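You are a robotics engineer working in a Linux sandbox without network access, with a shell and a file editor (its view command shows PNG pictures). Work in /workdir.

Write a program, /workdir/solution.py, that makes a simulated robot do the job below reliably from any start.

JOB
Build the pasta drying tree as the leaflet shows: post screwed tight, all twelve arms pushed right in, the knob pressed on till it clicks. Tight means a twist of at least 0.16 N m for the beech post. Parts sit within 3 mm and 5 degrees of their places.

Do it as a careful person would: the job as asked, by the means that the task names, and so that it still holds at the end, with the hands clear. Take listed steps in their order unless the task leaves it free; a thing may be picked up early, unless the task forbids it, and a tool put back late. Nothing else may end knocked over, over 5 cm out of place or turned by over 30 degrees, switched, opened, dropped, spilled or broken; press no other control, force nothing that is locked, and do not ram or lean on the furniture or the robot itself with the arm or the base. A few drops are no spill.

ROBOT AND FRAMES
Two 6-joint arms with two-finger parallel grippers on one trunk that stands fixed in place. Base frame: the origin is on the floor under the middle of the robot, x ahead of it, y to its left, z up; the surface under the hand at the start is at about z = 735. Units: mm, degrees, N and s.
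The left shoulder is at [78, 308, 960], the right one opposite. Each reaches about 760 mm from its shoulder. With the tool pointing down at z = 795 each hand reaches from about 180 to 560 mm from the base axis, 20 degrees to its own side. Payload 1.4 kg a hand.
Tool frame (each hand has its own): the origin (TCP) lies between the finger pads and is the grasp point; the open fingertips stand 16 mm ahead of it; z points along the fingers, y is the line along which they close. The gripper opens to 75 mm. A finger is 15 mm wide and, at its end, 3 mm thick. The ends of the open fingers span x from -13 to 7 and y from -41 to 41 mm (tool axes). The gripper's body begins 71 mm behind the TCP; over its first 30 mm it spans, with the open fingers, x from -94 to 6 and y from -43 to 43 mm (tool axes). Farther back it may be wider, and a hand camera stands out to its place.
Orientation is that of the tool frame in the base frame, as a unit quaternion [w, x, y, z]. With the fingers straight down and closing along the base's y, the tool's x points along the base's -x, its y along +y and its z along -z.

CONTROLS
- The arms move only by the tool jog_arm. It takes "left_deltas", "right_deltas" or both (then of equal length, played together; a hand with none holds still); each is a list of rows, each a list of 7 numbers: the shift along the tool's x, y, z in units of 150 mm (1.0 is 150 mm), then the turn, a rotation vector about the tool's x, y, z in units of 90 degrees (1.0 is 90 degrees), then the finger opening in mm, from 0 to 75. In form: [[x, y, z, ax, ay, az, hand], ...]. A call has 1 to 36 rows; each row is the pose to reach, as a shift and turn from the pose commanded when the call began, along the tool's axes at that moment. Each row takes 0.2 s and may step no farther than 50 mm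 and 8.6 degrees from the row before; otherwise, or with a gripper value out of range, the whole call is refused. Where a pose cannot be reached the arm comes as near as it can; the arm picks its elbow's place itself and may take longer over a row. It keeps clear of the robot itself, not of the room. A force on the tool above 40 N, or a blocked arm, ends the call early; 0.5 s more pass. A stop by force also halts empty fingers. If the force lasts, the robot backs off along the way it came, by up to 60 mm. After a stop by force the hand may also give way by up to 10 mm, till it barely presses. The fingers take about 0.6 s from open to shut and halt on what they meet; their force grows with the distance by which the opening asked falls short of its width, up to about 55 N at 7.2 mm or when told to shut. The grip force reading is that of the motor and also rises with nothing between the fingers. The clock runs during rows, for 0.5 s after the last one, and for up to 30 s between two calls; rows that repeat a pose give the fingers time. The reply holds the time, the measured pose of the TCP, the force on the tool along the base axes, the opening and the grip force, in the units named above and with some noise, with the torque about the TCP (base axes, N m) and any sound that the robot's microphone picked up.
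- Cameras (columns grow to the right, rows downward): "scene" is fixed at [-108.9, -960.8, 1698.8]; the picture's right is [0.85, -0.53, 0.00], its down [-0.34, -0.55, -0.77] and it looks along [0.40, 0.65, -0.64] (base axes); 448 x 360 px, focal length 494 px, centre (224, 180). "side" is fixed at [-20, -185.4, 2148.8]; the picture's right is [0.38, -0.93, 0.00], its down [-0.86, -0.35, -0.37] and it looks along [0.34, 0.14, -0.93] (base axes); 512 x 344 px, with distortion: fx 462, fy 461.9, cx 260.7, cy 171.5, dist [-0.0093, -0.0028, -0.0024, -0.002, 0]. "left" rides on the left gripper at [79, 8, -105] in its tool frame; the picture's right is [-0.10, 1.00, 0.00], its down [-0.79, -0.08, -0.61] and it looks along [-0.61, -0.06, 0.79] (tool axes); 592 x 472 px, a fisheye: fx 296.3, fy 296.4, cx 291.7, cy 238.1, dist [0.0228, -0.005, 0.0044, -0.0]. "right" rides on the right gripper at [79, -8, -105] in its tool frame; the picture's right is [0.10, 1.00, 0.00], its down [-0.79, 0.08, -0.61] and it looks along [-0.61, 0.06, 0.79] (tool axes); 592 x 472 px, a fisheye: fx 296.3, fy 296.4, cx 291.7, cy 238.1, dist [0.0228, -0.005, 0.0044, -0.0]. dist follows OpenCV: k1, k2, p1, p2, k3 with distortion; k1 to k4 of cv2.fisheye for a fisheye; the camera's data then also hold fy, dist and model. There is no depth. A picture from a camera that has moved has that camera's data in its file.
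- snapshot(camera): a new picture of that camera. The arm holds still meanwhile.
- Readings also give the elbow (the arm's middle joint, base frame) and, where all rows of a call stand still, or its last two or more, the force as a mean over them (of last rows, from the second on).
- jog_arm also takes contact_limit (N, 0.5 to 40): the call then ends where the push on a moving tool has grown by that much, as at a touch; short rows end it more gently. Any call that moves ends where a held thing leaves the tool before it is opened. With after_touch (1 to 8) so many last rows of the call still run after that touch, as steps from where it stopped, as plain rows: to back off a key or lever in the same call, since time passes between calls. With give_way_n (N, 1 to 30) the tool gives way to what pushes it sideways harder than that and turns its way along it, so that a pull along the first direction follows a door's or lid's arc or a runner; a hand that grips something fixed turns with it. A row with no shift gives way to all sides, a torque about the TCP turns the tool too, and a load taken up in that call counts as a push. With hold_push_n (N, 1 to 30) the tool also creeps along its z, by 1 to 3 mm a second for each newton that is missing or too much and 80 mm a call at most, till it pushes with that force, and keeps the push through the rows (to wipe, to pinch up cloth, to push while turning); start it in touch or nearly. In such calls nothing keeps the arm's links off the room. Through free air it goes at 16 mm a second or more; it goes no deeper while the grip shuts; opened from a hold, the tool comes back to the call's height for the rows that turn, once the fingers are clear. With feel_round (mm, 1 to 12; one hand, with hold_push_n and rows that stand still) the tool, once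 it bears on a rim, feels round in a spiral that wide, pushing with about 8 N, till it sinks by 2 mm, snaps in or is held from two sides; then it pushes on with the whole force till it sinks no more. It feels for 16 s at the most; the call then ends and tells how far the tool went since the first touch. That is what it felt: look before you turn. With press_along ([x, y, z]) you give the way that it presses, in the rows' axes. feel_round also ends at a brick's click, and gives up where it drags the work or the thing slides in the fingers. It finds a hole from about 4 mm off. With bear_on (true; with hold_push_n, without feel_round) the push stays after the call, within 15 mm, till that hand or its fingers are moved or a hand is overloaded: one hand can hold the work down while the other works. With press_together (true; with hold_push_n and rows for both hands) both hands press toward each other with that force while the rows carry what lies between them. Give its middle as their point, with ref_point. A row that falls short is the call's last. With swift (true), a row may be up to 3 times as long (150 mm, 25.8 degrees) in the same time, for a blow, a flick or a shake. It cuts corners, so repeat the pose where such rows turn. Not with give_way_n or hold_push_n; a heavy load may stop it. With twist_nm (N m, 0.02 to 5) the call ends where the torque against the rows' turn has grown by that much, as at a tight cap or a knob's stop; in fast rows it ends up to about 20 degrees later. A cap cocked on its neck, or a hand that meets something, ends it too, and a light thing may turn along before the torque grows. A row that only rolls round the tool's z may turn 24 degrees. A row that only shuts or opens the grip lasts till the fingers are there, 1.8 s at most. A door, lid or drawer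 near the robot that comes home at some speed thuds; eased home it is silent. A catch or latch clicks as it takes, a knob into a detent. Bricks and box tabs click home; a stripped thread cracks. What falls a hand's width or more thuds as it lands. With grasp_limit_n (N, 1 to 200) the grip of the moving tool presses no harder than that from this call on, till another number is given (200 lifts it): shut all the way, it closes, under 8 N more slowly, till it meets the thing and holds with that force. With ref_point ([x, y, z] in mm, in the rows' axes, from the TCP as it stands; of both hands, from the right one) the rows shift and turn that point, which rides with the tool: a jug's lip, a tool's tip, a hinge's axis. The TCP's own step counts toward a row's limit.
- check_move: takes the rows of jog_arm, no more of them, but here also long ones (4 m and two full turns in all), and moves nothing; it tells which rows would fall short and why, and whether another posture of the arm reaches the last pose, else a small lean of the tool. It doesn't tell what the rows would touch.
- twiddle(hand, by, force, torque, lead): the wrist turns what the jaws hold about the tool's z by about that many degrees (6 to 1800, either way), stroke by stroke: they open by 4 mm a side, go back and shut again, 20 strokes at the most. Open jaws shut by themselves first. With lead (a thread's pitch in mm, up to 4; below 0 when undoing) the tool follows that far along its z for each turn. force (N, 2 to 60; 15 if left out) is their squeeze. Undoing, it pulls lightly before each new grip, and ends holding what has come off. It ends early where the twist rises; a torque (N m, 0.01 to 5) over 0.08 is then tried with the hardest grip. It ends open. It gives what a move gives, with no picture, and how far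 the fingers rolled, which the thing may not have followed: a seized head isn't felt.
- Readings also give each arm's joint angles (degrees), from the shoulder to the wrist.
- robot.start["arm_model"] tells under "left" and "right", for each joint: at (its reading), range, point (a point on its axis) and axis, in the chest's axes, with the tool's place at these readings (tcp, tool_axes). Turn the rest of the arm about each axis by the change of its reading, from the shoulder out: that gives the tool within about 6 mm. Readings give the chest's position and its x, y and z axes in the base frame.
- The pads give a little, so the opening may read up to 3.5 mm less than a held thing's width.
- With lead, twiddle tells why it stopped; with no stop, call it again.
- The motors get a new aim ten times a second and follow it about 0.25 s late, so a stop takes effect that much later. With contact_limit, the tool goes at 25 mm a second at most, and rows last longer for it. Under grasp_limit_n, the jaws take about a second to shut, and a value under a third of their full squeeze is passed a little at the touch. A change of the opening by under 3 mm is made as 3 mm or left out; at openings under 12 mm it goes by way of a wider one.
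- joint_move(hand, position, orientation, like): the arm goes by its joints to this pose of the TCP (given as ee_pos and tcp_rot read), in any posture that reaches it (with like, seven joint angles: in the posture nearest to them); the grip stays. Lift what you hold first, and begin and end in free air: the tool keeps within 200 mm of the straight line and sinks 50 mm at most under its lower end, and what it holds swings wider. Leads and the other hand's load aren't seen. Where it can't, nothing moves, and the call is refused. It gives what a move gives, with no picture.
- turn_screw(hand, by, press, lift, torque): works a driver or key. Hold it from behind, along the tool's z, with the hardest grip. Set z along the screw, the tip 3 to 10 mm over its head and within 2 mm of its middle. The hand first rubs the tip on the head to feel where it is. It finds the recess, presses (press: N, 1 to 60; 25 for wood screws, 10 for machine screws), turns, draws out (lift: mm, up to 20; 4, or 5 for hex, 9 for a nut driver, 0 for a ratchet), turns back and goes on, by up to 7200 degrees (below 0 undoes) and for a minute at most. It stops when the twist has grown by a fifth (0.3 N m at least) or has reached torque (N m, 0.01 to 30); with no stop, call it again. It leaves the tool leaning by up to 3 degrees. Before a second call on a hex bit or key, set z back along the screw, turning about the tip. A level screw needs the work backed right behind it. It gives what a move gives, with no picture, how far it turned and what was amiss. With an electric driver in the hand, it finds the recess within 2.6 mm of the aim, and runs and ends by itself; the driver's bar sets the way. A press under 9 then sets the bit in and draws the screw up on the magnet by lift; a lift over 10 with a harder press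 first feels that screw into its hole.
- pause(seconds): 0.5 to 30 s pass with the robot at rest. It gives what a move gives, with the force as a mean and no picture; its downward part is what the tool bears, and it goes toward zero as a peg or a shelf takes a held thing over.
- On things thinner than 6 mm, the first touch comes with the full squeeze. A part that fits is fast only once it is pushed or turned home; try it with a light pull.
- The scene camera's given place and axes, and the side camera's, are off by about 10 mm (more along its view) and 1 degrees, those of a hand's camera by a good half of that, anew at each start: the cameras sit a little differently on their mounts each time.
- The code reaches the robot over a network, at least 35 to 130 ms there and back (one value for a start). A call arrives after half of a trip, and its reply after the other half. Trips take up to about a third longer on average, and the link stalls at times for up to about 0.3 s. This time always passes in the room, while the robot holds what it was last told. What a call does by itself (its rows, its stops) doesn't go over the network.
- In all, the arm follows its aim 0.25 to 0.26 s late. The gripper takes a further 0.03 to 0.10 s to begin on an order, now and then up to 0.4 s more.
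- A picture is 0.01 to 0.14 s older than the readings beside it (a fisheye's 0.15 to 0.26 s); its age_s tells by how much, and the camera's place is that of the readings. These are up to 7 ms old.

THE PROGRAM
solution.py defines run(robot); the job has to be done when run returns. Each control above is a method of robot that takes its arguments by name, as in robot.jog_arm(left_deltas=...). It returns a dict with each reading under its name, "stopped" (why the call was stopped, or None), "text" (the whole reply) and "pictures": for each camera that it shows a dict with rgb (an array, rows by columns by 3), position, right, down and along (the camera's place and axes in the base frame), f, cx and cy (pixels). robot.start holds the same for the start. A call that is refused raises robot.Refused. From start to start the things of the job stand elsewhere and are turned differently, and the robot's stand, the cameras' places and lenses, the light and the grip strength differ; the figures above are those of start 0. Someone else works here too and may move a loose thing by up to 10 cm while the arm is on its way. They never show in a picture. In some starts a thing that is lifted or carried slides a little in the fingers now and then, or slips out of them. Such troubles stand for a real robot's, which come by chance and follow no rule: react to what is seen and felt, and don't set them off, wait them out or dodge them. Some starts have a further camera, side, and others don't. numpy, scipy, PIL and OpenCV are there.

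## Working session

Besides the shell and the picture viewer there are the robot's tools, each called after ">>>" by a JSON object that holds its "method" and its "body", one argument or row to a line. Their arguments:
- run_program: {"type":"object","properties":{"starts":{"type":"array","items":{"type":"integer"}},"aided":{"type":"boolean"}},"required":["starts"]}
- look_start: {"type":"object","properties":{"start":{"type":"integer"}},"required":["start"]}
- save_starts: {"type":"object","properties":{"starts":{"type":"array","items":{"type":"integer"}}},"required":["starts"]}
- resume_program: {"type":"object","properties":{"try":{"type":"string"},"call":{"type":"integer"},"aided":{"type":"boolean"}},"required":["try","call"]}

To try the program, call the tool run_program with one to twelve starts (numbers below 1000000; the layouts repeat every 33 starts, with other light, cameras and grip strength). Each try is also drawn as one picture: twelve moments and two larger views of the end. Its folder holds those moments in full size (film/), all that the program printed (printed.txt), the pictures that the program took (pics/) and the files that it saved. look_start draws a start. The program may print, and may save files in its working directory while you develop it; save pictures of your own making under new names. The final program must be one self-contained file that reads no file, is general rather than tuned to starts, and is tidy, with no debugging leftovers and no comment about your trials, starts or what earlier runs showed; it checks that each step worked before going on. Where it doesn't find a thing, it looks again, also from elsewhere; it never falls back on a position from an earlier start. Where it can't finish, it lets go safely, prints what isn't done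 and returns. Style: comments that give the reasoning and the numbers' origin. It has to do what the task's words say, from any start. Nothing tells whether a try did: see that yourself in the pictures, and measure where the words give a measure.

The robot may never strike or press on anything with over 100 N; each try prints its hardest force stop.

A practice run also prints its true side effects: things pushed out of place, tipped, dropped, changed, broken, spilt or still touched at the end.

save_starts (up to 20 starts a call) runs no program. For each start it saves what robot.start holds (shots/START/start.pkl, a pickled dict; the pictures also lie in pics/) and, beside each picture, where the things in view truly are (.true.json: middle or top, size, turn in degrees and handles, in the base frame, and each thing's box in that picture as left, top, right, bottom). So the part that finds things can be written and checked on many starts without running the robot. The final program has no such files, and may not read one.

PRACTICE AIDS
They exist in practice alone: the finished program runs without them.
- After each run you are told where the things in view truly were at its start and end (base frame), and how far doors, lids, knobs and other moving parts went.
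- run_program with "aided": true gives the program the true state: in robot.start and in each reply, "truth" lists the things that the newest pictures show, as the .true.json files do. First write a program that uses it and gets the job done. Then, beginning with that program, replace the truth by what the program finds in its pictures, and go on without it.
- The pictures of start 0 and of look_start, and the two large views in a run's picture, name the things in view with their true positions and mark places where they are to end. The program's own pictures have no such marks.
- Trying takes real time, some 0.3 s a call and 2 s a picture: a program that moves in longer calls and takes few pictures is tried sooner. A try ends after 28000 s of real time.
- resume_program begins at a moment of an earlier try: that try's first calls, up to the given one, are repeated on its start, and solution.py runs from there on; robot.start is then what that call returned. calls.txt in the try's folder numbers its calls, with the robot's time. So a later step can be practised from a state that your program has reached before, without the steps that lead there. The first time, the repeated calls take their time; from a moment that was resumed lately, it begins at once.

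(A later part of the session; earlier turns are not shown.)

```bash
cd /workdir; cat src/p1_base.py; cat lg.sh; cat src/dev_head.py src/dev_tail.py; cat pic.py
```

```text
"""Builds the pasta drying tree: post onto the foot, twelve arms level by level, then the knob.

The arms' readings are off by several degrees, so everything is measured with the hand cameras.
One Kalman filter holds the errors of both arms and the poses of the parts; each picture updates
it through the outlines of the parts' known shapes. Moves are planned in true space and turned
into the readings that get there. Units: mm, degrees, N.
"""
from collections import namedtuple

import cv2
import numpy as np
from scipy.spatial.distance import cdist
from scipy.spatial.transform import Rotation

# Sizes of the kit, as the hand cameras measure them.
TABLE = 735.0                                   # height of the table top (task text)
FOOT_R, FOOT_RIM, FOOT_H = 75.0, 20.0, 24.0     # its top rises a little from the rim inwards
STUD_R, STUD_H = 4.0, 11.0
POST_R, POST_H, SPIGOT_R, SPIGOT_H = 22.0, 240.0, 5.0, 10.0
HOLE_Z = 100.0 + 24.0 * np.arange(6)            # six levels of two opposite holes ...
HOLE_TURN = 30.0                                # ... each turned this much from the one below
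HOLE_DEPTH = 18.0
THREAD_PITCH = 3.0
DOWEL_R, DOWEL_L = 6.0, 150.0
RACK_PITCH, RACK_H = 38.0, 22.0                 # the arms lie half sunk in their racks
BALL_R, BALL_Z, COLLAR_R, COLLAR_H = 16.0, 29.0, 15.0, 12.0
BEVEL = 1.5                                     # all rims are chamfered

X, Y, Z = np.eye(3)
RAD = np.pi / 180


class Mishap(Exception):
    """A step did not work; the message says how."""


# ---------------------------------------------------------------- geometry

def norm(v):
    return np.linalg.norm(v, axis=-1)


def unit(v):
    v = np.asarray(v, float)
    return v / (norm(v)[..., None] + 1e-12)


def dot(a, b):
    return (a * b).sum(-1)


def wrap(angle, period=360.0):
    return (angle + period / 2) % period - period / 2


def ramp(value, zero, one):
    return np.clip((value - zero) / (one - zero), 0, 1)


def heading(angle):
    """Level unit vector(s) at this azimuth."""
    a = np.asarray(angle) * RAD
    return np.stack([np.cos(a), np.sin(a), 0 * a], -1)


def azimuth(v):
    return np.arctan2(v[..., 1], v[..., 0]) / RAD


def between(a, b):
    return np.arccos(np.clip(dot(unit(a), unit(b)), -1, 1)) / RAD


def spin(axis, angle):
    """Rotation matrices about coordinate axis 0, 1 or 2."""
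    a = np.asarray(angle, float) * RAD
    i, j = (axis + 1) % 3, (axis + 2) % 3
    R = np.zeros(a.shape + (3, 3))
    R[..., axis, axis] = 1
    R[..., i, i] = R[..., j, j] = np.cos(a)
    R[..., j, i], R[..., i, j] = np.sin(a), -np.sin(a)
    return R


def rot(vector):
    return cv2.Rodrigues(np.asarray(vector, float) * RAD)[0]


def rotvec(R):
    return Rotation.from_matrix(R).as_rotvec() / RAD


def frame(R=np.eye(3), p=(0, 0, 0)):
    R, p = np.asarray(R, float), np.asarray(p, float)
    T = np.zeros(np.broadcast_shapes(R.shape[:-2], p.shape[:-1]) + (4, 4))
    T[..., :3, :3], T[..., :3, 3], T[..., 3, 3] = R, p, 1
    return T


def along(z, p=(0, 0, 0), x=Z):
    """Frame at p with this z axis, its x axis as near to x as can be."""
    z = unit(z)
    y = np.cross(z, x)
    y = unit(y if norm(y) > 1e-3 else np.cross(z, np.roll(x, 1)))
    return frame(np.column_stack([np.cross(y, z), y, z]), p)


def place(T):
    return T[..., :3, 3]


def inv(T):
    return np.linalg.inv(T)


def carry(T, points):
    return np.asarray(points) @ np.swapaxes(T[..., :3, :3], -1, -2) + (
        place(T) if T.ndim == 2 else place(T)[..., None, :])


def shifted(T, by):
    return frame(T[..., :3, :3], place(T) + by)


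def nudged(T, twist):
    """T shifted by twist[:3] and turned about its own origin by twist[3:]."""
    return frame(rot(twist[3:6]) @ T[:3, :3], place(T) + twist[:3])


def swung(T, centre, vector):
    """T turned about a point."""
    return frame(rot(vector), centre) @ shifted(T, -np.asarray(centre))


def gap(A, B):
    """The twist that nudges A to B."""
    return np.r_[place(B) - place(A), rotvec(B[:3, :3] @ A[:3, :3].T)]


def to_segment(points, a, b):
    t = np.clip((points - a) @ (b - a) / (dot(b - a, b - a) + 1e-9), 0, 1)
    return norm(points - a - t[..., None] * (b - a))


# ---------------------------------------------------------------- arm model

# Link sizes and joint ranges from robot.start["arm_model"]; the two arms are mirror images.
SHOULDER = np.array([60.0, 300.0, 960.0])       # on the first (upright) axis, level with the second
SHOULDER_OUT, UPPER_ARM, WRIST_LINK = 20.0, 264.0, 74.0
FOREARM = np.array([245.0, 0.0, 60.0])
WRIST = np.array([-44.0, 0.0, -166.3])          # where the last two axes cross, in the tool frame
LOWEST = np.array([-148.0, -88, 2, -88, 2, -118])
HIGHEST = np.array([173.0, 118, 175, 88, 178, 118])
TOOL_DOWN = np.diag([-1.0, 1, -1])


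def chain(side, q):
    """Tool pose, a point on each joint axis and the axes; side is +1 (left) or -1 (right)."""
    q = np.asarray(q, float)
    yaw = spin(2, -side * q[..., 0])
    upper, fore, link = (yaw @ spin(1, a) for a in
                         (q[..., 1], q[..., 1] + q[..., 2] - 90, q[..., 1:4].sum(-1) - 180))
    hand = link @ spin(0, side * (q[..., 4] - 90))
    R = hand @ spin(2, side * q[..., 5]) @ TOOL_DOWN
    base = SHOULDER * [1, side, 1] + 0 * yaw[..., 0]
    shoulder = base + SHOULDER_OUT * yaw[..., 0]
    elbow = shoulder + UPPER_ARM * upper[..., 2]
    knuckle = elbow + fore @ FOREARM
    wrist = knuckle - WRIST_LINK * link[..., 2]
    points = np.stack([base, shoulder, elbow, knuckle, wrist, wrist], -2)
    axes = np.stack([-side * yaw[..., 2]] + 3 * [yaw[..., 1]]
                    + [side * link[..., 0], side * hand[..., 2]], -2)
    return frame(R, wrist - R @ WRIST), points, axes


def joints_for(side, T):
    """Inverse of chain. Out of reach, the elbow angle comes out far beyond its range."""
    wrist = place(T) + T[..., :3, :3] @ WRIST - SHOULDER * [1, side, 1]
    yaw = azimuth(wrist)
    M = spin(2, -yaw) @ T[..., :3, :3] @ TOOL_DOWN
    pitch = np.arctan2(M[..., 0, 2], M[..., 2, 2])
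    out = norm(wrist[..., :2]) - SHOULDER_OUT + WRIST_LINK * np.sin(pitch)
    up = wrist[..., 2] + WRIST_LINK * np.cos(pitch)
    fore = norm(FOREARM)
    cosine = (out ** 2 + up ** 2 - UPPER_ARM ** 2 - fore ** 2) / (2 * UPPER_ARM * fore)
    bend = np.arccos(np.clip(cosine, -1, 1))
    lean = np.arctan2(out, up) - np.arctan2(fore * np.sin(bend), UPPER_ARM + fore * np.cos(bend))
    j2, j3 = lean / RAD, (bend + np.arctan2(FOREARM[2], FOREARM[0])) / RAD
    return np.stack([-side * yaw, j2, np.where(cosine > 1, -90, j3), wrap(pitch / RAD + 180 - j2 - j3),
                     90 - side * np.arcsin(np.clip(M[..., 1, 2], -1, 1)) / RAD,
                     side * np.arctan2(M[..., 1, 0], M[..., 1, 1]) / RAD], -1)


def leeway(q):
    """Degrees left to the nearest joint stop. The elbow is straight at 14, so it counts from 20."""
    return np.minimum(np.minimum(q - LOWEST, HIGHEST - q).min(-1), q[..., 2] - 20)


def weight_torques(tool, points, axes, load=0.0):
    """Gravity's torque (N m) at the joints, from rough link masses and a load in kg."""
    masses = [(1.3, points[1:3].mean(0), 2), (1.0, points[2:4].mean(0), 3),
              (0.45, 0.3 * points[3] + 0.7 * points[4], 4), (0.4, points[5], 5),
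              (0.7, carry(tool, [-35, 0, -85]), 6), (load, place(tool), 5)]
    return sum(dot(axes, np.cross(at - points, -9.81e-3 * kg * Z)) * (np.arange(6) < carried_by)
               for kg, at, carried_by in masses)
#!/bin/bash
# lg.sh rundir from to [regex to exclude]
grep -E "^\[" /workdir/runs/$1/dbg.txt | awk -v a=$2 -v b=$3 '{ if (match($0,/^\[[0-9]+\]/)) n=substr($0,2,RLENGTH-2)+0; if (n>=a && n<=b) print }' | grep -vE "${4:-^XXX}" | sed -E 's/ +/ /g; s/\[ /[/g; s/ \]/]/g; s/array//g; s/dowel arm/d/g' | sed -E "s/\[?\('stop[^)]*\)\]?,?//g" | cut -c1-${W:-210}

# ---- development only ----
DBG = dict(file=None, n=0, draw=None)
np.set_printoptions(precision=2, suppress=True, linewidth=220, legacy='1.25')
def dbg(*a):
    if DBG['file']: print(f"[{DBG['n']}]", *[round(float(x), 2) if isinstance(x, (float, np.floating)) else x for x in a], file=DBG['file'], flush=True)
def dbg_see(view, thing, uv, fits, share, change, maha, res):
    dbg(f'  see {view.arm.name[0]} {thing.name} n={len(uv)} share={share:.2f} m={maha:.0f} res={np.median(abs(res[fits])) if fits.any() else 0:.2f}', change, dbg_off(thing, change))
    if DBG['draw']: DBG['draw'](view, thing, uv, fits)
def dbg_off(thing, change):
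    name, mid = dict(dowel=('dowel arm', 75), post=('beech post', 125), tree=('beech post', 125), knob=('red top knob', 22.5), foot=('marble foot', 17.5)).get(thing.name, ('', 0))
    c = [np.array(t['centre']) for t in DBG.get('things', []) if t['name'] == name]
    if not c: return ''
    at = carry(nudged(thing.world(), change), mid * Z)
    return ('held ' if thing.holder else '') + 'off ' + str((at - min(c, key=lambda p: norm(p - at))).round(1))
def dbg_play(rig, moves, reply, count, options):
    for arm in moves:
        dbg(f'play {arm.name[0]} rows={count} t={reply["time_s"]} at', place(arm.tool()).round(1), 'lag', gap(arm.tool(), arm.tool(arm.told)).round(1), 'F', arm.force, 'w', arm.width, options or '', reply['stopped'] or '', [(k, v) for k, v in reply.items() if not k.startswith(('left_', 'right_', 'chest', 'left j', 'right j')) and k not in ('stopped', 'text', 'time_s', 'pictures', 'truth') and not k.startswith('stop')] or '')
import pickle as _pickle, io as _io, zlib as _zlib, base64 as _b64
class _Pk(_pickle.Pickler):
    def persistent_id(s, o):
        if isinstance(o, type) and globals().get(o.__name__) is o and o.__module__ == Thing.__module__: return o.__name__
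        if o is DBG.get('robot'): return '_robot'
class _Un(_pickle.Unpickler):
    def persistent_load(s, k): return DBG['robot'] if k == '_robot' else globals()[k]
def checkpoint(job, tag):
    b = _io.BytesIO(); _Pk(b).dump(job); open(f'ck_{DBG["n"]}_{tag}.bin', 'wb').write(_zlib.compress(b.getvalue())); dbg('CHECKPOINT', tag)
def restore(data):
    return _Un(_io.BytesIO(_zlib.decompress(data))).load()


# ---- development wrapper ----
import json as _json, time as _time, traceback as _tb
class _Rec:
    def __init__(s, robot):
        s._r = robot; s.Refused = robot.Refused; s.start = robot.start; s.t0 = _time.time()
        s._f = open('calls.jsonl', 'w'); s._w('start', {}, robot.start)
    def _w(s, name, kw, r):
        d = {k: v for k, v in r.items() if k != 'pictures'}
        d['pictures'] = {c: {k: v for k, v in p.items() if k != 'rgb'} for c, p in r.get('pictures', {}).items()}
        s._f.write(_json.dumps(dict(n=DBG['n'], name=name, kw=kw, r=d, real=round(_time.time() - s.t0, 1)), default=lambda o: o.tolist()) + '\n'); s._f.flush()
        if name == 'snapshot' and r.get('truth'):
            th = r['truth']; th = th['things'] if isinstance(th, dict) else th
            DBG['things'] = th
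            line = ' '.join(t['name'][:5] + str([round(v) for v in (*t['centre'], t['yaw'], t['tilt'])]).replace(' ', '') for t in th if t['name'] in ('marble foot', 'beech post', 'red top knob') or (t['name'] == 'dowel arm' and t['centre'][2] != 757))
            if line != DBG.get('truth'): dbg('TRUTH', line)
            DBG['truth'] = line
    def __getattr__(s, name):
        if name.startswith('__'): raise AttributeError(name)
        def call(**kw):
            DBG['n'] += 1
            try: r = getattr(s._r, name)(**kw)
            except s.Refused as e:
                s._w(name, kw, {'refused': str(e)}); raise
            s._w(name, kw, r); return r
        return call
_run = run
def run(robot):
    DBG['file'] = open('dbg.txt', 'w'); DBG['n'] = globals().get('FIRST_CALL', 0); DBG['robot'] = rec = _Rec(robot)
    try:
        job = restore(_b64.b64decode(STATE)) if 'STATE' in globals() else None
        if 'experiment' in globals(): experiment(job or Job(rec))
        elif job: job.finish()
        else: _run(rec)
    except Exception:
        dbg(_tb.format_exc()); print(_tb.format_exc()[-500:])
"""pic.py run n.. : montage of the pictures taken at these calls"""
import sys,json,glob,subprocess
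d='/workdir/runs/'+sys.argv[1]; L={l['n']:l for l in map(json.loads,open(d+'/calls.jsonl'))}; P={}
for f in sorted(glob.glob(d+'/pics/*t.json')): P.setdefault(tuple(json.load(open(f))['position']),[]).append(f[:-5]+'.png')
F=[P[tuple(list(L[int(n)]['r']['pictures'].values())[0]['position'])][0] for n in sys.argv[2:] if n.isdigit()]
subprocess.run(['python3','/workdir/mont.py','/workdir/v/m.png',str(min(len(F),2 if len(F)<=4 else 3)),'1' if len(F)!=1 else '2',*[a for a in sys.argv[2:] if '=' in a],*F])
```

```bash
cd /workdir; W=150 ./lg.sh 020_start41 60 200 'route|viewpoint' | cut -c1-150 | head -150
```

```text
[60] play l rows=6 t=93.0 at [282.5 361.5 807.3] lag [1.6 -1. 2.7 -0.5 -0.6 0.1] F [-0.7 0.6 -3.9] w 43.5 
[61] TRUTH marbl[281,75,752,84,0] beech[320,315,802,41,89] red t[498,-181,757,-154,0]
[61] see l post n=116 share=0.56 m=6 res=0.22 [1.23 -0.01 0.69 -0.32 -0.24 0.26 -0.11] held off [0.7 -1.1 1.2]
[61] see l post n=116 share=0.56 m=5 res=0.24 [1.22 -0.03 0.71 -0.33 -0.25 0.25 -0.1] held off [0.7 -1.1 1.2]
[61] see l post n=116 share=0.56 m=5 res=0.24 [1.22 -0.03 0.7 -0.33 -0.25 0.25 -0.1] held off [0.7 -1.1 1.1]
[62] play l rows=14 t=96.7 at [393.2 397.7 976.8] lag [3.3 1. 13.6 1.1 -2.8 0.1] F [0. -0.2 -4.8] w 43.5 
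[63] play r rows=12 t=99.7 at [279.5 55.4 836.7] lag [1.7 1.4 -0.9 0.3 -0.1 0.5] F [-0.1 -0.4 0.3] w 25.8 
[64] TRUTH marbl[281,75,752,84,0] beech[394,398,917,-40,3] red t[498,-181,757,-154,0]
[64] see r foot n=82 share=1.00 m=3 res=0.21 [0.16 -0.24 -1.49 -0.11 -0. 0.01 -0.04] off [0.3 -0.3 -0.7]
[64] see r dowel n=24 share=0.79 m=15 res=0.27 [0.47 0.87 1.66 0.13 -0.1 0.01 -0.41] off [1. 0.7 1.9]
[65] play r rows=6 t=101.7 at [281.4 70.6 778.9] lag [-0.4 1.2 -1.2 0.2 -0.1 -0.2] F [-0.4 -2. 0.7] w 25.8 
[66] play r rows=2 t=102.8 at [280.9 71.1 778.4] lag [0.1 0.8 -0.7 0. -0.3 -0.3] F [-1.4 -2.7 -0.2] w 7.1 {'grasp_limit_n': 200} 
[67] play r rows=19 t=107.2 at [400. 89.1 780.] lag [14.7 6.6 7.3 1.7 -3.5 0.2] F [-5.6 -4.3 -7.] w 7.1 
[68] play r rows=6 t=108.9 at [397.6 89. 780.5] lag [7.2 4.5 6.7 0.8 -2.3 -0.] F [5.9 4.7 -5.8] w 7.1 
[69] play r rows=8 t=111.3 at [393.8 73.3 834.2] lag [0.8 -1. 3.9 0.1 -0.1 0.3] F [1.5 2. -1.] w 25.2 
[70] TRUTH marbl[399,93,752,79,0] beech[394,398,918,-40,3] red t[498,-181,757,-154,0]
[70] see r foot n=83 share=1.00 m=1 res=0.17 [-0.95 -0.6 0.44 -0.06 -0.13 -0. 0.] off [-0. -1. 0.9]
[70] see r dowel n=31 share=0.84 m=21 res=0.22 [-0.9 0.34 -0.27 0. -0.09 0.11 -0.54] off [-0.4 0.3 0.3]
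[70] see r dowel n=26 share=0.75 m=15 res=0.30 [-0.06 0.22 -0.19 0. -0.1 0.02 -0.46] off [1.2 0.1 0.2]
[70] see r dowel n=15 share=0.43 m=2 res=0.04 [0.07 -0.19 -1.2 -0.05 -0.07 -0.01 -0.04] off [0.4 -0.5 -0.9]
[70] see r dowel n=20 share=0.64 m=4 res=0.09 [1.63 0.15 -0.87 -0.03 -0.01 -0.16 -0.06] off [2.3 -0.4 -0.5]
[71] play r rows=14 t=114.9 at [254.5 -442.5 1039.2] lag [-0.9 -0.1 2.1 -0.2 -0. -0.4] F [0.6 0.5 -1.6] w 25.2 
[72] play l rows=9 t=117.5 at [395. 90.5 974.] lag [0.4 -0.1 3.5 -0.7 -1.3 0.6] F [-0.8 1.1 -1.4] w 43.5 
[73] TRUTH marbl[399,93,752,79,0] beech[396,91,914,-41,1] red t[498,-181,757,-154,0]
[73] see l post n=80 share=0.41 m=3 res=0.17 [0.44 -0.58 0.36 -0.2 0.22 0.96 0.] held off [1. 1. -0.]
[73] see l post n=80 share=0.41 m=3 res=0.18 [0.45 -0.52 0.36 -0.18 0.25 0.92 0.04] held off [1.1 1. -0.]
[73] see l post n=80 share=0.46 m=2 res=0.28 [-0.15 -0.53 0.83 -0.18 0.48 0.75 -0.04] held off [1. 1. 0.4]
[74] play r rows=13 t=120.9 at [421.3 3.9 847.2] lag [0.9 0.7 1. 0.3 0.1 0.3] F [-3.2 -1.1 0.5] w 74.5 
[75] see r foot n=88 share=0.82 m=2 res=0.23 [0.95 0.92 1.17 0.01 -0.23 0.03 -0.03] off [0.8 -0.4 1.8]
[75] see r post n=82 share=0.91 m=5 res=0.17 [1.31 -4.46 -1.05 -1.09 -0.38 0.15 0.09] held off [1.1 -1.5 -1.4]
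[75] post off [3.84 2.98 -5.51 0.29 -0.89 -0.]
[76] play l rows=8 t=123.3 at [394.4 91.2 967.2] lag [1.9 0.8 4.8 -0.8 -1.2 0.8] F [-0.2 -1.5 -0.6] w 43.5 
[77] play r rows=13 t=126.6 at [345.9 1.8 819.8] lag [1.3 0.7 3. 0.4 -0.2 -0.5] F [0.6 -0.9 -0.6] w 74.5 
[78] TRUTH marbl[399,93,752,79,0] beech[397,94,907,-41,1] red t[498,-181,757,-154,0]
[78] see r foot n=84 share=0.85 m=6 res=0.18 [0.69 3.09 2.54 0.31 -0.28 0.21 -0.07] off [0.5 2. 3.2]
[78] see r post n=53 share=0.75 m=2 res=0.12 [-0.36 0.99 -0.16 0.25 0.11 -0.05 -0.08] held off [0.7 -0. -1.4]
[78] see r post n=51 share=0.76 m=1 res=0.16 [-1.61 -0.09 -0.26 -0.26 0.72 0.05 -0.07] held off [0.8 -0. -1.5]
[78] see r post n=50 share=0.76 m=1 res=0.16 [-1.65 -0.13 -0.29 -0.36 0.83 0.08 -0.07] held off [1. 0.2 -1.6]
[78] post off [1.66 -2.06 -5.45 -0.41 -0.23 0.]
[79] play l rows=4 t=128.3 at [395.4 91.5 963.3] lag [1.7 -0.2 3.2 -0.8 -0.8 0.7] F [-0.1 -0.1 -0.8] w 43.5 
[80] TRUTH marbl[399,93,752,79,0] beech[399,93,904,-41,0] red t[498,-181,757,-154,0]
[80] see r foot n=85 share=0.86 m=1 res=0.20 [0.41 -0.04 0.06 -0. -0.01 -0.03 -0.03] off [0.4 -0.6 0.8]
[80] see r post n=47 share=0.89 m=2 res=0.11 [0.16 0.32 0.25 0.1 0.06 -0.05 -0.11] held off [0.7 -0.2 -1.7]
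[80] post off [-1.62 -0.11 -1.91 0.05 0.5 -0.]
[81] play l rows=3 t=129.6 at [395.8 91. 961.4] lag [1.4 0.1 3.3 -1. -0.8 0.7] F [0. 3.1 -1.8] w 43.5 
[82] TRUTH marbl[399,93,752,79,0] beech[399,93,902,-41,0] red t[498,-181,757,-154,0]
[82] see r foot n=85 share=0.81 m=0 res=0.21 [0.19 0.17 -0.06 0.02 -0.01 -0. -0.03] off [0.2 -0.4 0.6]
[82] see r post n=47 share=0.83 m=1 res=0.18 [0.02 0.19 -0.16 0.04 0.07 -0.04 -0.07] held off [0.6 -0.5 -2.]
[82] see r post n=47 share=0.83 m=1 res=0.14 [-0.17 0.16 -0.4 -0.19 0.44 0.01 -0.09] held off [1.2 -0.1 -2.2]
[82] see r post n=47 share=0.89 m=1 res=0.16 [-0.19 0.17 -0.28 -0.23 0.52 0.02 -0.09] held off [1.4 0.1 -2.1]
[82] post off [-0.55 -0.36 0.03 -0.21 0.02 0.]
[83] play r rows=16 t=133.6 at [256.7 -442.1 1038.5] lag [-2.6 -0.6 2.8 -0.5 0.1 0.3] F [-0.5 0. -1.2] w 74.5 
[84] play l rows=36 t=141.4 at [395.4 95.5 949.6] lag [-2.7 4. -13. 1.7 2.6 -0.1] F [-0.6 -0.8 4.3] w 43.5 
[85] play l rows=12 t=144.3 at [397.9 96.4 951.1] lag [1.7 1.9 -4.7 0.5 1.4 0.9] F [-3. 0.7 2.2] w 43.5 
[86] play l rows=5 t=145.9 at [398.6 96.1 952.7] lag [3.3 -1.6 11.8 -0.9 -4. -0.9] F [-1.5 1.3 -5.9] w 43.5 
[86] rise 1.57
[87] play l rows=2 t=146.9 at [397.6 96.3 951.7] lag [0.4 0.1 -0.6 -0.1 -0. 0.2] F [1.1 1.6 0.7] w 43.5 
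[87] CHECKPOINT screw_post0
[88] play l rows=19 t=151.3 at [392. 90.5 845.1] lag [0.6 0.8 0.2 0.2 -0.2 0.5] F [0. 2.3 0.2] w 71.4 
[89] play r rows=13 t=154.5 at [427.9 -24.7 892.9] lag [-1. 2.6 -0.7 0.3 -0.2 0.4] F [-0.3 0.3 1.1] w 74.5 
[90] TRUTH marbl[398,93,752,78,0] beech[398,93,893,-140,0] red t[498,-181,757,-154,0]
[90] see r tree n=163 share=0.59 m=9 res=0.34 [4.12 -0.85 2.88 0.34 -0.15 -0.01 -0.2] off [1.9 -1.9 -6.1]
[91] play l rows=21 t=160.5 at [401.2 97.1 844.6] lag [-3.9 -2.9 0.2 -0.5 -0.1 -2.] F [-2.4 7.4 4.1] w 43.5 {'grasp_limit_n': 30.0} 
[91] twist [-0.21 0.14 0.08]
[92] play l rows=16 t=164.3 at [397.5 92.3 846.] lag [0.7 0.6 -0.5 0.3 -0.2 0.4] F [-0.5 1.2 -0.8] w 71.7 
[93] TRUTH marbl[404,95,752,74,0] beech[404,95,892,123,0] red t[498,-181,757,-154,0]
[93] see r tree n=156 share=0.61 m=10 res=0.38 [2.02 -3.09 -1.2 -0.25 0.13 -0.3 -0.26] off [0.1 -3.3 -8.9]
[94] play l rows=21 t=170.3 at [401.3 97.7 844.4] lag [-4.1 -2.8 0. -0.4 0.3 -1.4] F [-1.7 4.4 2.3] w 43.5 {'grasp_limit_n': 30.0} 
[94] twist [-0.17 0.08 0.11]
[95] play l rows=16 t=174.1 at [399.5 92.4 845.5] lag [-0.5 0.9 -0.2 0.2 -0.2 0.5] F [-1.4 2.1 0.7] w 72.4 
[96] TRUTH marbl[404,95,752,74,0] beech[404,95,891,23,0] red t[498,-181,757,-154,0]
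[96] see r tree n=155 share=0.66 m=4 res=0.37 [1.2 -2.01 -0.25 -0.14 0.04 0.35 -0.21] off [-0. -2.2 -7.3]
[97] play l rows=21 t=180.2 at [399.9 96.3 843.3] lag [-2.8 -0.8 1.1 -0.4 0.1 -1.5] F [-1.7 2.1 1.5] w 43.5 {'grasp_limit_n': 30.0} 
[97] twist [-0.03 0.11 0.05]
[98] play l rows=17 t=184.2 at [396.8 91.7 845.4] lag [0.4 0.2 -0.2 0.2 -0.2 0.5] F [-0.1 1.2 0.2] w 71.7 
[99] TRUTH marbl[402,93,752,72,0] beech[402,93,890,-75,0] red t[498,-181,757,-154,0]
[99] see r tree n=156 share=0.64 m=3 res=0.36 [1.07 -1.21 0.37 -0.07 0.04 -0.02 -0.18] off [-0.1 -1. -5.7]
[100] play l rows=21 t=190.2 at [399.8 96.8 844.2] lag [-2.6 -1.6 0.3 -0.3 0.1 -1.1] F [-4.2 4.5 3.5] w 43.5 {'grasp_limit_n': 30.0} 
[100] twist [0.02 -0.03 0.02]
[101] play l rows=17 t=194.2 at [397.2 91.6 845.8] lag [-0.1 0.6 -0.4 0.1 -0.1 0.4] F [-1. 1.7 0.5] w 72.4 
[102] TRUTH marbl[402,93,752,72,0] beech[402,93,889,-174,0] red t[498,-181,757,-154,0]
[102] see r tree n=156 share=0.73 m=2 res=0.34 [0.82 -0.91 -0.25 -0.08 0.03 -0.23 -0.13] off [-0.5 -0.2 -5.2]
[103] play l rows=21 t=200.4 at [400.2 96.4 844.6] lag [-3.1 -0.7 -0.1 -0.3 0. -1.2] F [-4. 3.8 3.2] w 43.5 {'grasp_limit_n': 30.0} 
[103] twist [-0.01 -0.02 0.1]
[104] play l rows=17 t=204.4 at [397.8 90.7 846.2] lag [-0.4 1.1 -0.9 0.2 -0.2 0.4] F [-1. 2.9 0.9] w 71.7 
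[105] TRUTH marbl[402,93,752,72,0] beech[402,93,889,88,0] red t[498,-181,757,-154,0]
[105] see r tree n=156 share=0.72 m=1 res=0.35 [0.33 -0.09 -0.12 -0.06 -0.02 0.09 -0.12] off [-0.7 0.2 -5.1]
[106] play l rows=21 t=210.4 at [399.7 97. 844.8] lag [-2.7 -1.1 -0.4 -0.6 0. -1.] F [-3.8 4.5 2.7] w 43.5 {'grasp_limit_n': 30.0} 
[106] twist [-0.1 0.06 0.04]
[107] play l rows=17 t=214.4 at [396.5 91.9 845.9] lag [0.4 1. -0.6 0.3 -0.1 0.4] F [-0.8 1.8 0.5] w 71.4 
[108] TRUTH marbl[402,93,752,72,0] beech[402,93,888,-11,0] red t[498,-181,757,-154,0]
[108] see r tree n=156 share=0.80 m=2 res=0.31 [0.57 -0.18 -0.57 -0.1 -0.06 0.02 -0.06] off [-1. 1.1 -4.6]
[109] play l rows=21 t=220.4 at [399.6 97.4 845.] lag [-2.8 -0.8 -0.7 -0.4 -0.1 -1.4] F [-0.1 -0.1 1.6] w 43.5 {'grasp_limit_n': 30.0} 
[109] twist [-0.13 0.23 0.12]
[110] play l rows=17 t=224.4 at [396.5 92.5 845.5] lag [0.2 0.5 -0.4 0.2 -0.2 0.5] F [-0.7 2. 2.5] w 71.7 
[111] TRUTH marbl[402,93,752,72,0] beech[402,93,887,-109,0] red t[498,-181,757,-154,0]
[111] see r tree n=156 share=0.84 m=2 res=0.35 [0.36 0.23 -0.77 -0.12 0. -0.09 -0.02] off [-1.4 1.7 -4.]
[112] play l rows=21 t=230.4 at [399.6 98. 843.9] lag [-3. -1. 0.1 -0.4 -0.1 -1.4] F [-1. -0.5 0.7] w 43.5 {'grasp_limit_n': 30.0} 
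[112] twist [-0.04 0.24 0.08]
[113] play l rows=17 t=234.4 at [396.2 93.4 845.5] lag [0.5 0.2 -0.7 0.3 -0.4 0.4] F [0.5 1.1 -1.4] w 71.7 
[114] TRUTH marbl[402,93,752,72,0] beech[402,93,886,152,0] red t[498,-181,757,-154,0]
[114] see r tree n=154 share=0.87 m=1 res=0.29 [0.03 0.29 -0.5 -0.05 -0.03 -0.04 0.05] off [-1.7 2.2 -3.]
[115] play l rows=21 t=240.3 at [398.5 97.5 844.] lag [-2. -0.2 -0.2 -0.2 -0.1 -1.4] F [0.1 -1.6 1.1] w 43.5 {'grasp_limit_n': 30.0} 
[115] twist [-0.12 0.23 0.03]
[116] play l rows=17 t=244.3 at [396.2 91.5 845.1] lag [-0.6 1.3 -0.5 0.4 -0.3 0.2] F [-0.7 2.2 0.8] w 72.4 
[117] TRUTH marbl[400,92,752,70,0] beech[400,92,885,54,0] red t[498,-181,757,-154,0]
[117] see r tree n=153 share=0.89 m=4 res=0.33 [-0.75 1.21 -0.79 -0.03 0. -0.16 0.17] off [-1.6 3.3 -2.4]
[117] veins 0.94
[118] play l rows=21 t=250.4 at [394.4 95.6 844.] lag [1.7 2.3 -0.4 0.3 -0.3 0.] F [-1.1 -4.1 -0.6] w 43.9 {'grasp_limit_n': 30.0} 
[118] twist [-0.05 -0.05 0.1]
[119] play l rows=17 t=254.4 at [391. 89.3 846.1] lag [0.2 0.8 -1.7 0.2 -0.2 0.3] F [-1.2 1.8 0.3] w 71.7 
[120] TRUTH marbl[395,90,752,65,0] beech[395,90,884,-47,0] red t[498,-181,757,-154,0]
[120] see r tree n=154 share=0.86 m=5 res=0.34 [-1.86 1.68 -0.74 -0.05 -0.04 -0.08 0.22] off [-2.3 3.2 -1.7]
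[120] veins 0.88
[121] play l rows=21 t=260.4 at [396.1 98. 843.5] lag [-3.8 -1.2 -0.2 -0.2 -0.1 -1.6] F [-3.1 -0.5 2.4] w 43.5 {'grasp_limit_n': 30.0} 
[121] twist [0.03 -0.06 0.59]
[122] play l rows=17 t=264.4 at [392.8 92.3 844.8] lag [0.4 1.1 -0.7 0.3 -0.3 0.3] F [-0.7 2.6 1.] w 72.4 
[123] TRUTH marbl[398,93,752,21,0] beech[398,93,884,-140,0] red t[498,-181,757,-154,0]
[123] see r tree n=159 share=0.85 m=7 res=0.34 [-0.31 2.23 -0.3 -0.03 -0.05 -0.06 0.3] off [-1.6 4. -1.5]
[123] veins 0.18
[124] play l rows=21 t=270.4 at [398.3 101. 843.4] lag [-3.5 -1.4 0.6 -0.4 -0.2 -1.7] F [-2.7 -1.1 1.4] w 43.9 {'grasp_limit_n': 30.0} 
[124] twist [0.1 0. 0.58]
[125] play l rows=17 t=274.4 at [395.1 95.7 844.4] lag [0.1 0.9 -0.4 0.3 -0.2 0.4] F [-1.2 2.3 0.5] w 71.7 
[126] TRUTH marbl[400,97,752,-65,0] beech[400,97,884,134,0] red t[498,-181,757,-154,0]
[126] see r tree n=160 share=0.84 m=5 res=0.30 [-0.97 2.75 -0.15 -0.01 -0.06 -0.14 0.24] off [-2.2 3.7 -1.5]
[126] veins 0.08
[127] holes 1.54 [1.54]
[127] hole slide 0.0
[127] see r tree n=210 share=0.76 m=5 res=0.28 [0.25 -0.78 0.61 0.05 -0.02 -5.11 0.1] off [-2. 2.6 -0.8]
[127] see l tree n=105 share=0.69 m=33 res=0.31 [3.15 -2.74 1.45 0.26 -0.87 0.21 0.22] off [-0.8 -0.4 0.2]
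[127] review [('tree', ([0.76, 0.]))]
[127] facing 44.39 29.39
[128] play l rows=15 t=279.5 at [395.6 103.3 843.7] lag [-3.5 -4.6 0.3 0. -0.2 -2.8] F [0.2 -1.5 -3.8] w 43.5 {'grasp_limit_n': 30.0} 
[128] twist [0.01 -0.23 0.45]
[129] play l rows=12 t=282.4 at [395.1 98.9 845.] lag [-0.4 0.7 -1. 0.1 -0. 0.2] F [0.8 2.9 -1.4] w 72.4 
[130] TRUTH marbl[400,102,752,-118,0] beech[400,102,884,81,0] red t[498,-181,757,-154,0]
[130] see r tree n=160 share=0.88 m=10 res=0.35 [0.33 4.54 -0.37 -0.03 -0.01 -0.21 0.32] off [-1.4 3.5 -1.6]
[130] veins 0.12
[131] holes 1.48 [1.48]
[131] hole slide 0.0
[131] see r tree n=188 share=0.82 m=6 res=0.40 [0.11 -0.38 0.23 -0.04 -0.04 -13.17 0.22] off [-1.3 3. -1.2]
[131] see l tree n=107 share=0.70 m=36 res=0.37 [2.64 -3. 1.57 0.39 -0.8 0.21 0.24] off [-0.5 -0.8 0.2]
[131] review [('tree', ([0.82, 0.]))]
[131] facing -9.43 155.57
[132] play l rows=21 t=288.5 at [397.6 102.5 844.4] lag [-4.3 -1.8 -0.4 -0.5 -0.1 -2.] F [-2.1 -1.7 2.] w 43.5 {'grasp_limit_n': 30.0} 
[132] twist [0.02 0.09 0.64]
[133] play l rows=17 t=292.4 at [394.4 97.4 845.3] lag [0.3 0.9 -1.3 0.2 -0. 0.4] F [-0.8 2.2 0.4] w 71.4 
[134] TRUTH marbl[399,98,752,150,0] beech[399,98,884,-11,0] red t[498,-181,757,-154,0]
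[134] see r tree n=158 share=0.86 m=7 res=0.30 [-0.57 2.49 -0.31 -0.04 -0.02 -0.16 0.31] off [-1.3 4.1 -1.6]
[134] veins 0.11
```

```bash
cd /workdir; W=150 ./lg.sh 020_start41 120 375 | grep -E "facing|TRUTH|twist|MISH" | awk '/TRUTH/{print $1,$3,$4;next}{print}' | tr '\n' ' ' | fold -w 4000 | sed -E 's/\[[0-9]+\] twist/tw/g; s/beech\[[0-9]+,[0-9]+,884,/b[/g; s/marbl\[[0-9]+,[0-9]+,752,/m[/g'
```

```text
[120] m[65,0] b[-47,0] tw [0.03 -0.06 0.59] [123] m[21,0] b[-140,0] tw [0.1 0. 0.58] [126] m[-65,0] b[134,0] [127] facing 44.39 29.39 tw [0.01 -0.23 0.45] [130] m[-118,0] b[81,0] [131] facing -9.43 155.57 tw [0.02 0.09 0.64] [134] m[150,0] b[-11,0] [135] facing 79.02 64.02 tw [0.02 -0.05 0.56] [138] m[59,0] b[-102,0] [139] facing -11.92 153.08 tw [0.04 0.05 0.46] [142] m[-28,0] b[171,0] [143] facing 80.37 65.37 tw [0.06 -0.12 0.6] [146] m[-122,0] b[77,0] [147] facing -13.07 151.93 tw [0.03 -0.03 0.57] [150] m[150,0] b[-11,0] [151] facing 78.41 63.41 tw [0.04 -0.08 0.62] [154] m[59,0] b[-102,0] [155] facing -13.1 151.9 tw [0.07 -0.05 0.56] [158] m[-29,0] b[170,0] [159] facing 79.38 64.38 tw [0.04 -0.14 0.71] [162] m[-122,0] b[77,0] [163] facing -13.04 151.96 tw [0. -0.03 0.55] [166] m[153,0] b[-8,0] [167] facing 81.85 66.85 tw [0.04 0.01 0.52] [170] m[61,0] b[-100,0] [171] facing -10.23 154.77 tw [0.08 -0.08 0.71] [174] m[-29,0] b[170,0] [175] facing 78.68 63.68 tw [-0.05 -0.05 0.61] [178] m[-122,0] b[77,0] [179] facing -13.08 151.92 tw [0.01 -0.01 0.56] [182] m[150,0] b[-11,0] [183] facing 78.77 63.77 tw [0.02 -0.06 0.6] [186] m[60,0] b[-101,0] [187] facing -11.73 153.27 tw [0.09 -0.05 0.55] [189] MISHAP Traceback (most recent call last): [194] m[-30,0] b[168,0] [210] facing 78.12 63.12 tw [-0.1 0.04 0.32] [213] m[-135,0] b[64,0] [214] facing -25.41 139.59 tw [-0.11 -0.09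 0.38] [217] m[129,0] b[-32,0] [218] facing 58.58 43.58 tw [0.05 -0.05 0.67] [221] m[47,0] b[-114,0] [222] facing -23.87 141.13 tw [-0.23 0.05 0.33] [225] m[-51,0] b[148,0] [226] facing 56.83 41.83 tw [-0.08 -0.09 0.57] [229] m[-130,0] b[69,0] [230] facing -21.75 143.25 tw [-0.19 0.07 0.4] [233] m[128,0] b[-33,0] [234] facing 57.54 42.54 tw [-0.03 -0.11 0.66] [237] m[49,0] b[-112,0] [238] facing -21.82 143.18 tw [-0.03 -0.03 0.64] [241] m[-52,0] b[146,0] [242] facing 56.38 41.38 tw [-0.03 -0.06 0.65] [245] m[-130,0] b[69,0] [246] facing -21.8 143.2 tw [-0.2 0. 0.42] [249] m[128,0] b[-33,0] [250] facing 56.87 41.87 tw [-0.06 -0.05 0.65] [253] m[49,0] b[-112,0] [254] facing -21.84 143.16 tw [-0.39 0.13 0.19] [257] m[-51,0] b[148,0] [258] facing 57.85 42.85 tw [0.02 -0.06 0.65] [261] m[-132,0] b[67,0] [262] facing -22.95 142.05 tw [-0.1 0.07 0.51] [265] m[129,0] b[-32,0] [266] facing 58.43 43.43 tw [-0.28 -0.18 0.43] [269] m[48,0] b[-113,0] [270] facing -23.34 141.66 tw [-0.07 -0.02 0.39] [273] m[-48,0] b[151,0] [274] facing 59.71 44.71 tw [-0.2 -0.05 0.39] [277] m[-129,0] b[70,0] [278] facing -20.18 144.82 tw [-0.09 0. 0.49] [281] m[1
29,0] b[-32,0] [282] facing 57.77 42.77 tw [-0.2 -0.15 0.59] [285] m[48,0] b[-113,0] [286] facing -23.38 141.62 tw [-0.3 0.08 0.41] [289] m[-49,0] b[150,0] [290] facing 59.4 44.4 tw [-0.13 0.07 0.71] [293] m[-132,0] b[66,0] [294] facing -23.61 141.39 tw [-0.21 -0.04 0.41] [297] m[128,0] b[-33,0] [298] facing 56.92 41.92 tw [-0.05 -0.08 0.64] [301] m[50,0] b[-111,0] [302] facing -20.94 144.06 tw [-0.32 0.08 0.39] [305] m[-51,0] b[148,0] [306] facing 57.88 42.88 tw [-0.08 -0.11 0.62] [309] m[-132,0] b[67,0] [310] facing -23.27 141.73 tw [-0.07 0. 0.65] [313] m[129,0] b[-32,0] [314] facing 57.89 42.89 tw [0.01 -0.04 0.59] [317] m[48,0] b[-113,0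] [318] facing -22.7 142.3 tw [-0.23 0.03 0.45] [320] MISHAP Traceback (most recent call last): [325] m[-51,0] b[148,0] [341] facing 58.28 43.28 tw [-0.27 -0.06 0.2] [344] m[-124,0] b[75,0] [345] facing -15.3 149.7 tw [-0.02 0.03 0.6] [348] m[129,0] b[-32,0] [349] facing 57.99 42.99 tw [-0.15 0. 0.58] [352] m[57,0] b[-104,0] [353] facing -13.77 151.23 tw [0.06 0.02 0.54] [356] m[-51,0] b[148,0] [357] facing 58.12 43.12 tw [-0.01 -0.07 0.59] [360] m[-124,0] b[75,0] [361] facing -14.94 150.06 tw [0.11 -0.04 0.64] [364] m[128,0] b[-33,0] [365] facing 57.08 42.08 tw [0.38 -0.8 0.32] [368] m[85,0] b[-76,0] [369] facing 13.48 -1.52 
```

```bash
cd /workdir; cat > t_face.py <<'E'
"""per tight stroke: commanded angle vs true turn"""
import sys,re,glob,numpy as np
for d in sys.argv[1:]:
    L=open(d+'/dbg.txt').read().split('\n'); out=[]; yaw=None; pend=None; grip=None
    for l in L:
        m=re.search(r'TRUTH marbl\[(-?\d+),(-?\d+),752,(-?\d+),\d+\] beech\[-?\d+,-?\d+,88[345],(-?\d+)',l)
        if m:
            y=int(m[4])
            if pend is not None and yaw is not None: out.append(f'{pend:.0f}:{(yaw-y)%360}')
            pend=None; yaw=y
        m=re.search(r'\] facing (\S+) (\S+)',l)
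        if m and float(m[2])>=7: pend=min(120,7+float(m[2])/0.55)
        elif m: out.append(f'end{float(m[2]):.0f}')
    print(d[5:],' '.join(out[:14]))
E
python3 t_face.py runs/02* runs/018* runs/017*
```

```text
020_start16 120:36 120:36 88:36 23:12 end-3
020_start17 120:51 41:22 end-4
020_start18 40:22 end-5
020_start20 120:50 120:53 80:24 36:15 end2
020_start25 end-4
020_start27 120:52 75:38 end-1
020_start30 120:35 120:35 120:36 112:26 65:20 27:8 end4
020_start34 120:41 120:48 61:27 end2
020_start41 60:53 120:92 120:91 120:87 120:94 120:88 120:91 120:88 120:93 120:85 120:92 120:90 120:93 120:88
020_start43 120:45 120:43 120:46 42:12 21:11 end-3
020_start55 114:48 25:11 end-0
020_start56 120:63 79:42
018_start13 120:52 118:46 36:17 end-2
018_start17 120:51 27:11 end-0
018_start27 120:48 100:44
018_start28 
018_start5 120:29 120:26 83:27 35:8
018_start8 
017_start13 120:53 105:48 end7
017_start19 120:54 120:53 94:41 end6
017_start2 120:41 120:40 52:15 27:11 end-1
017_start26 end-7
017_start4 end-10
017_start7 120:41 120:49 93:28 42:16 end4
```

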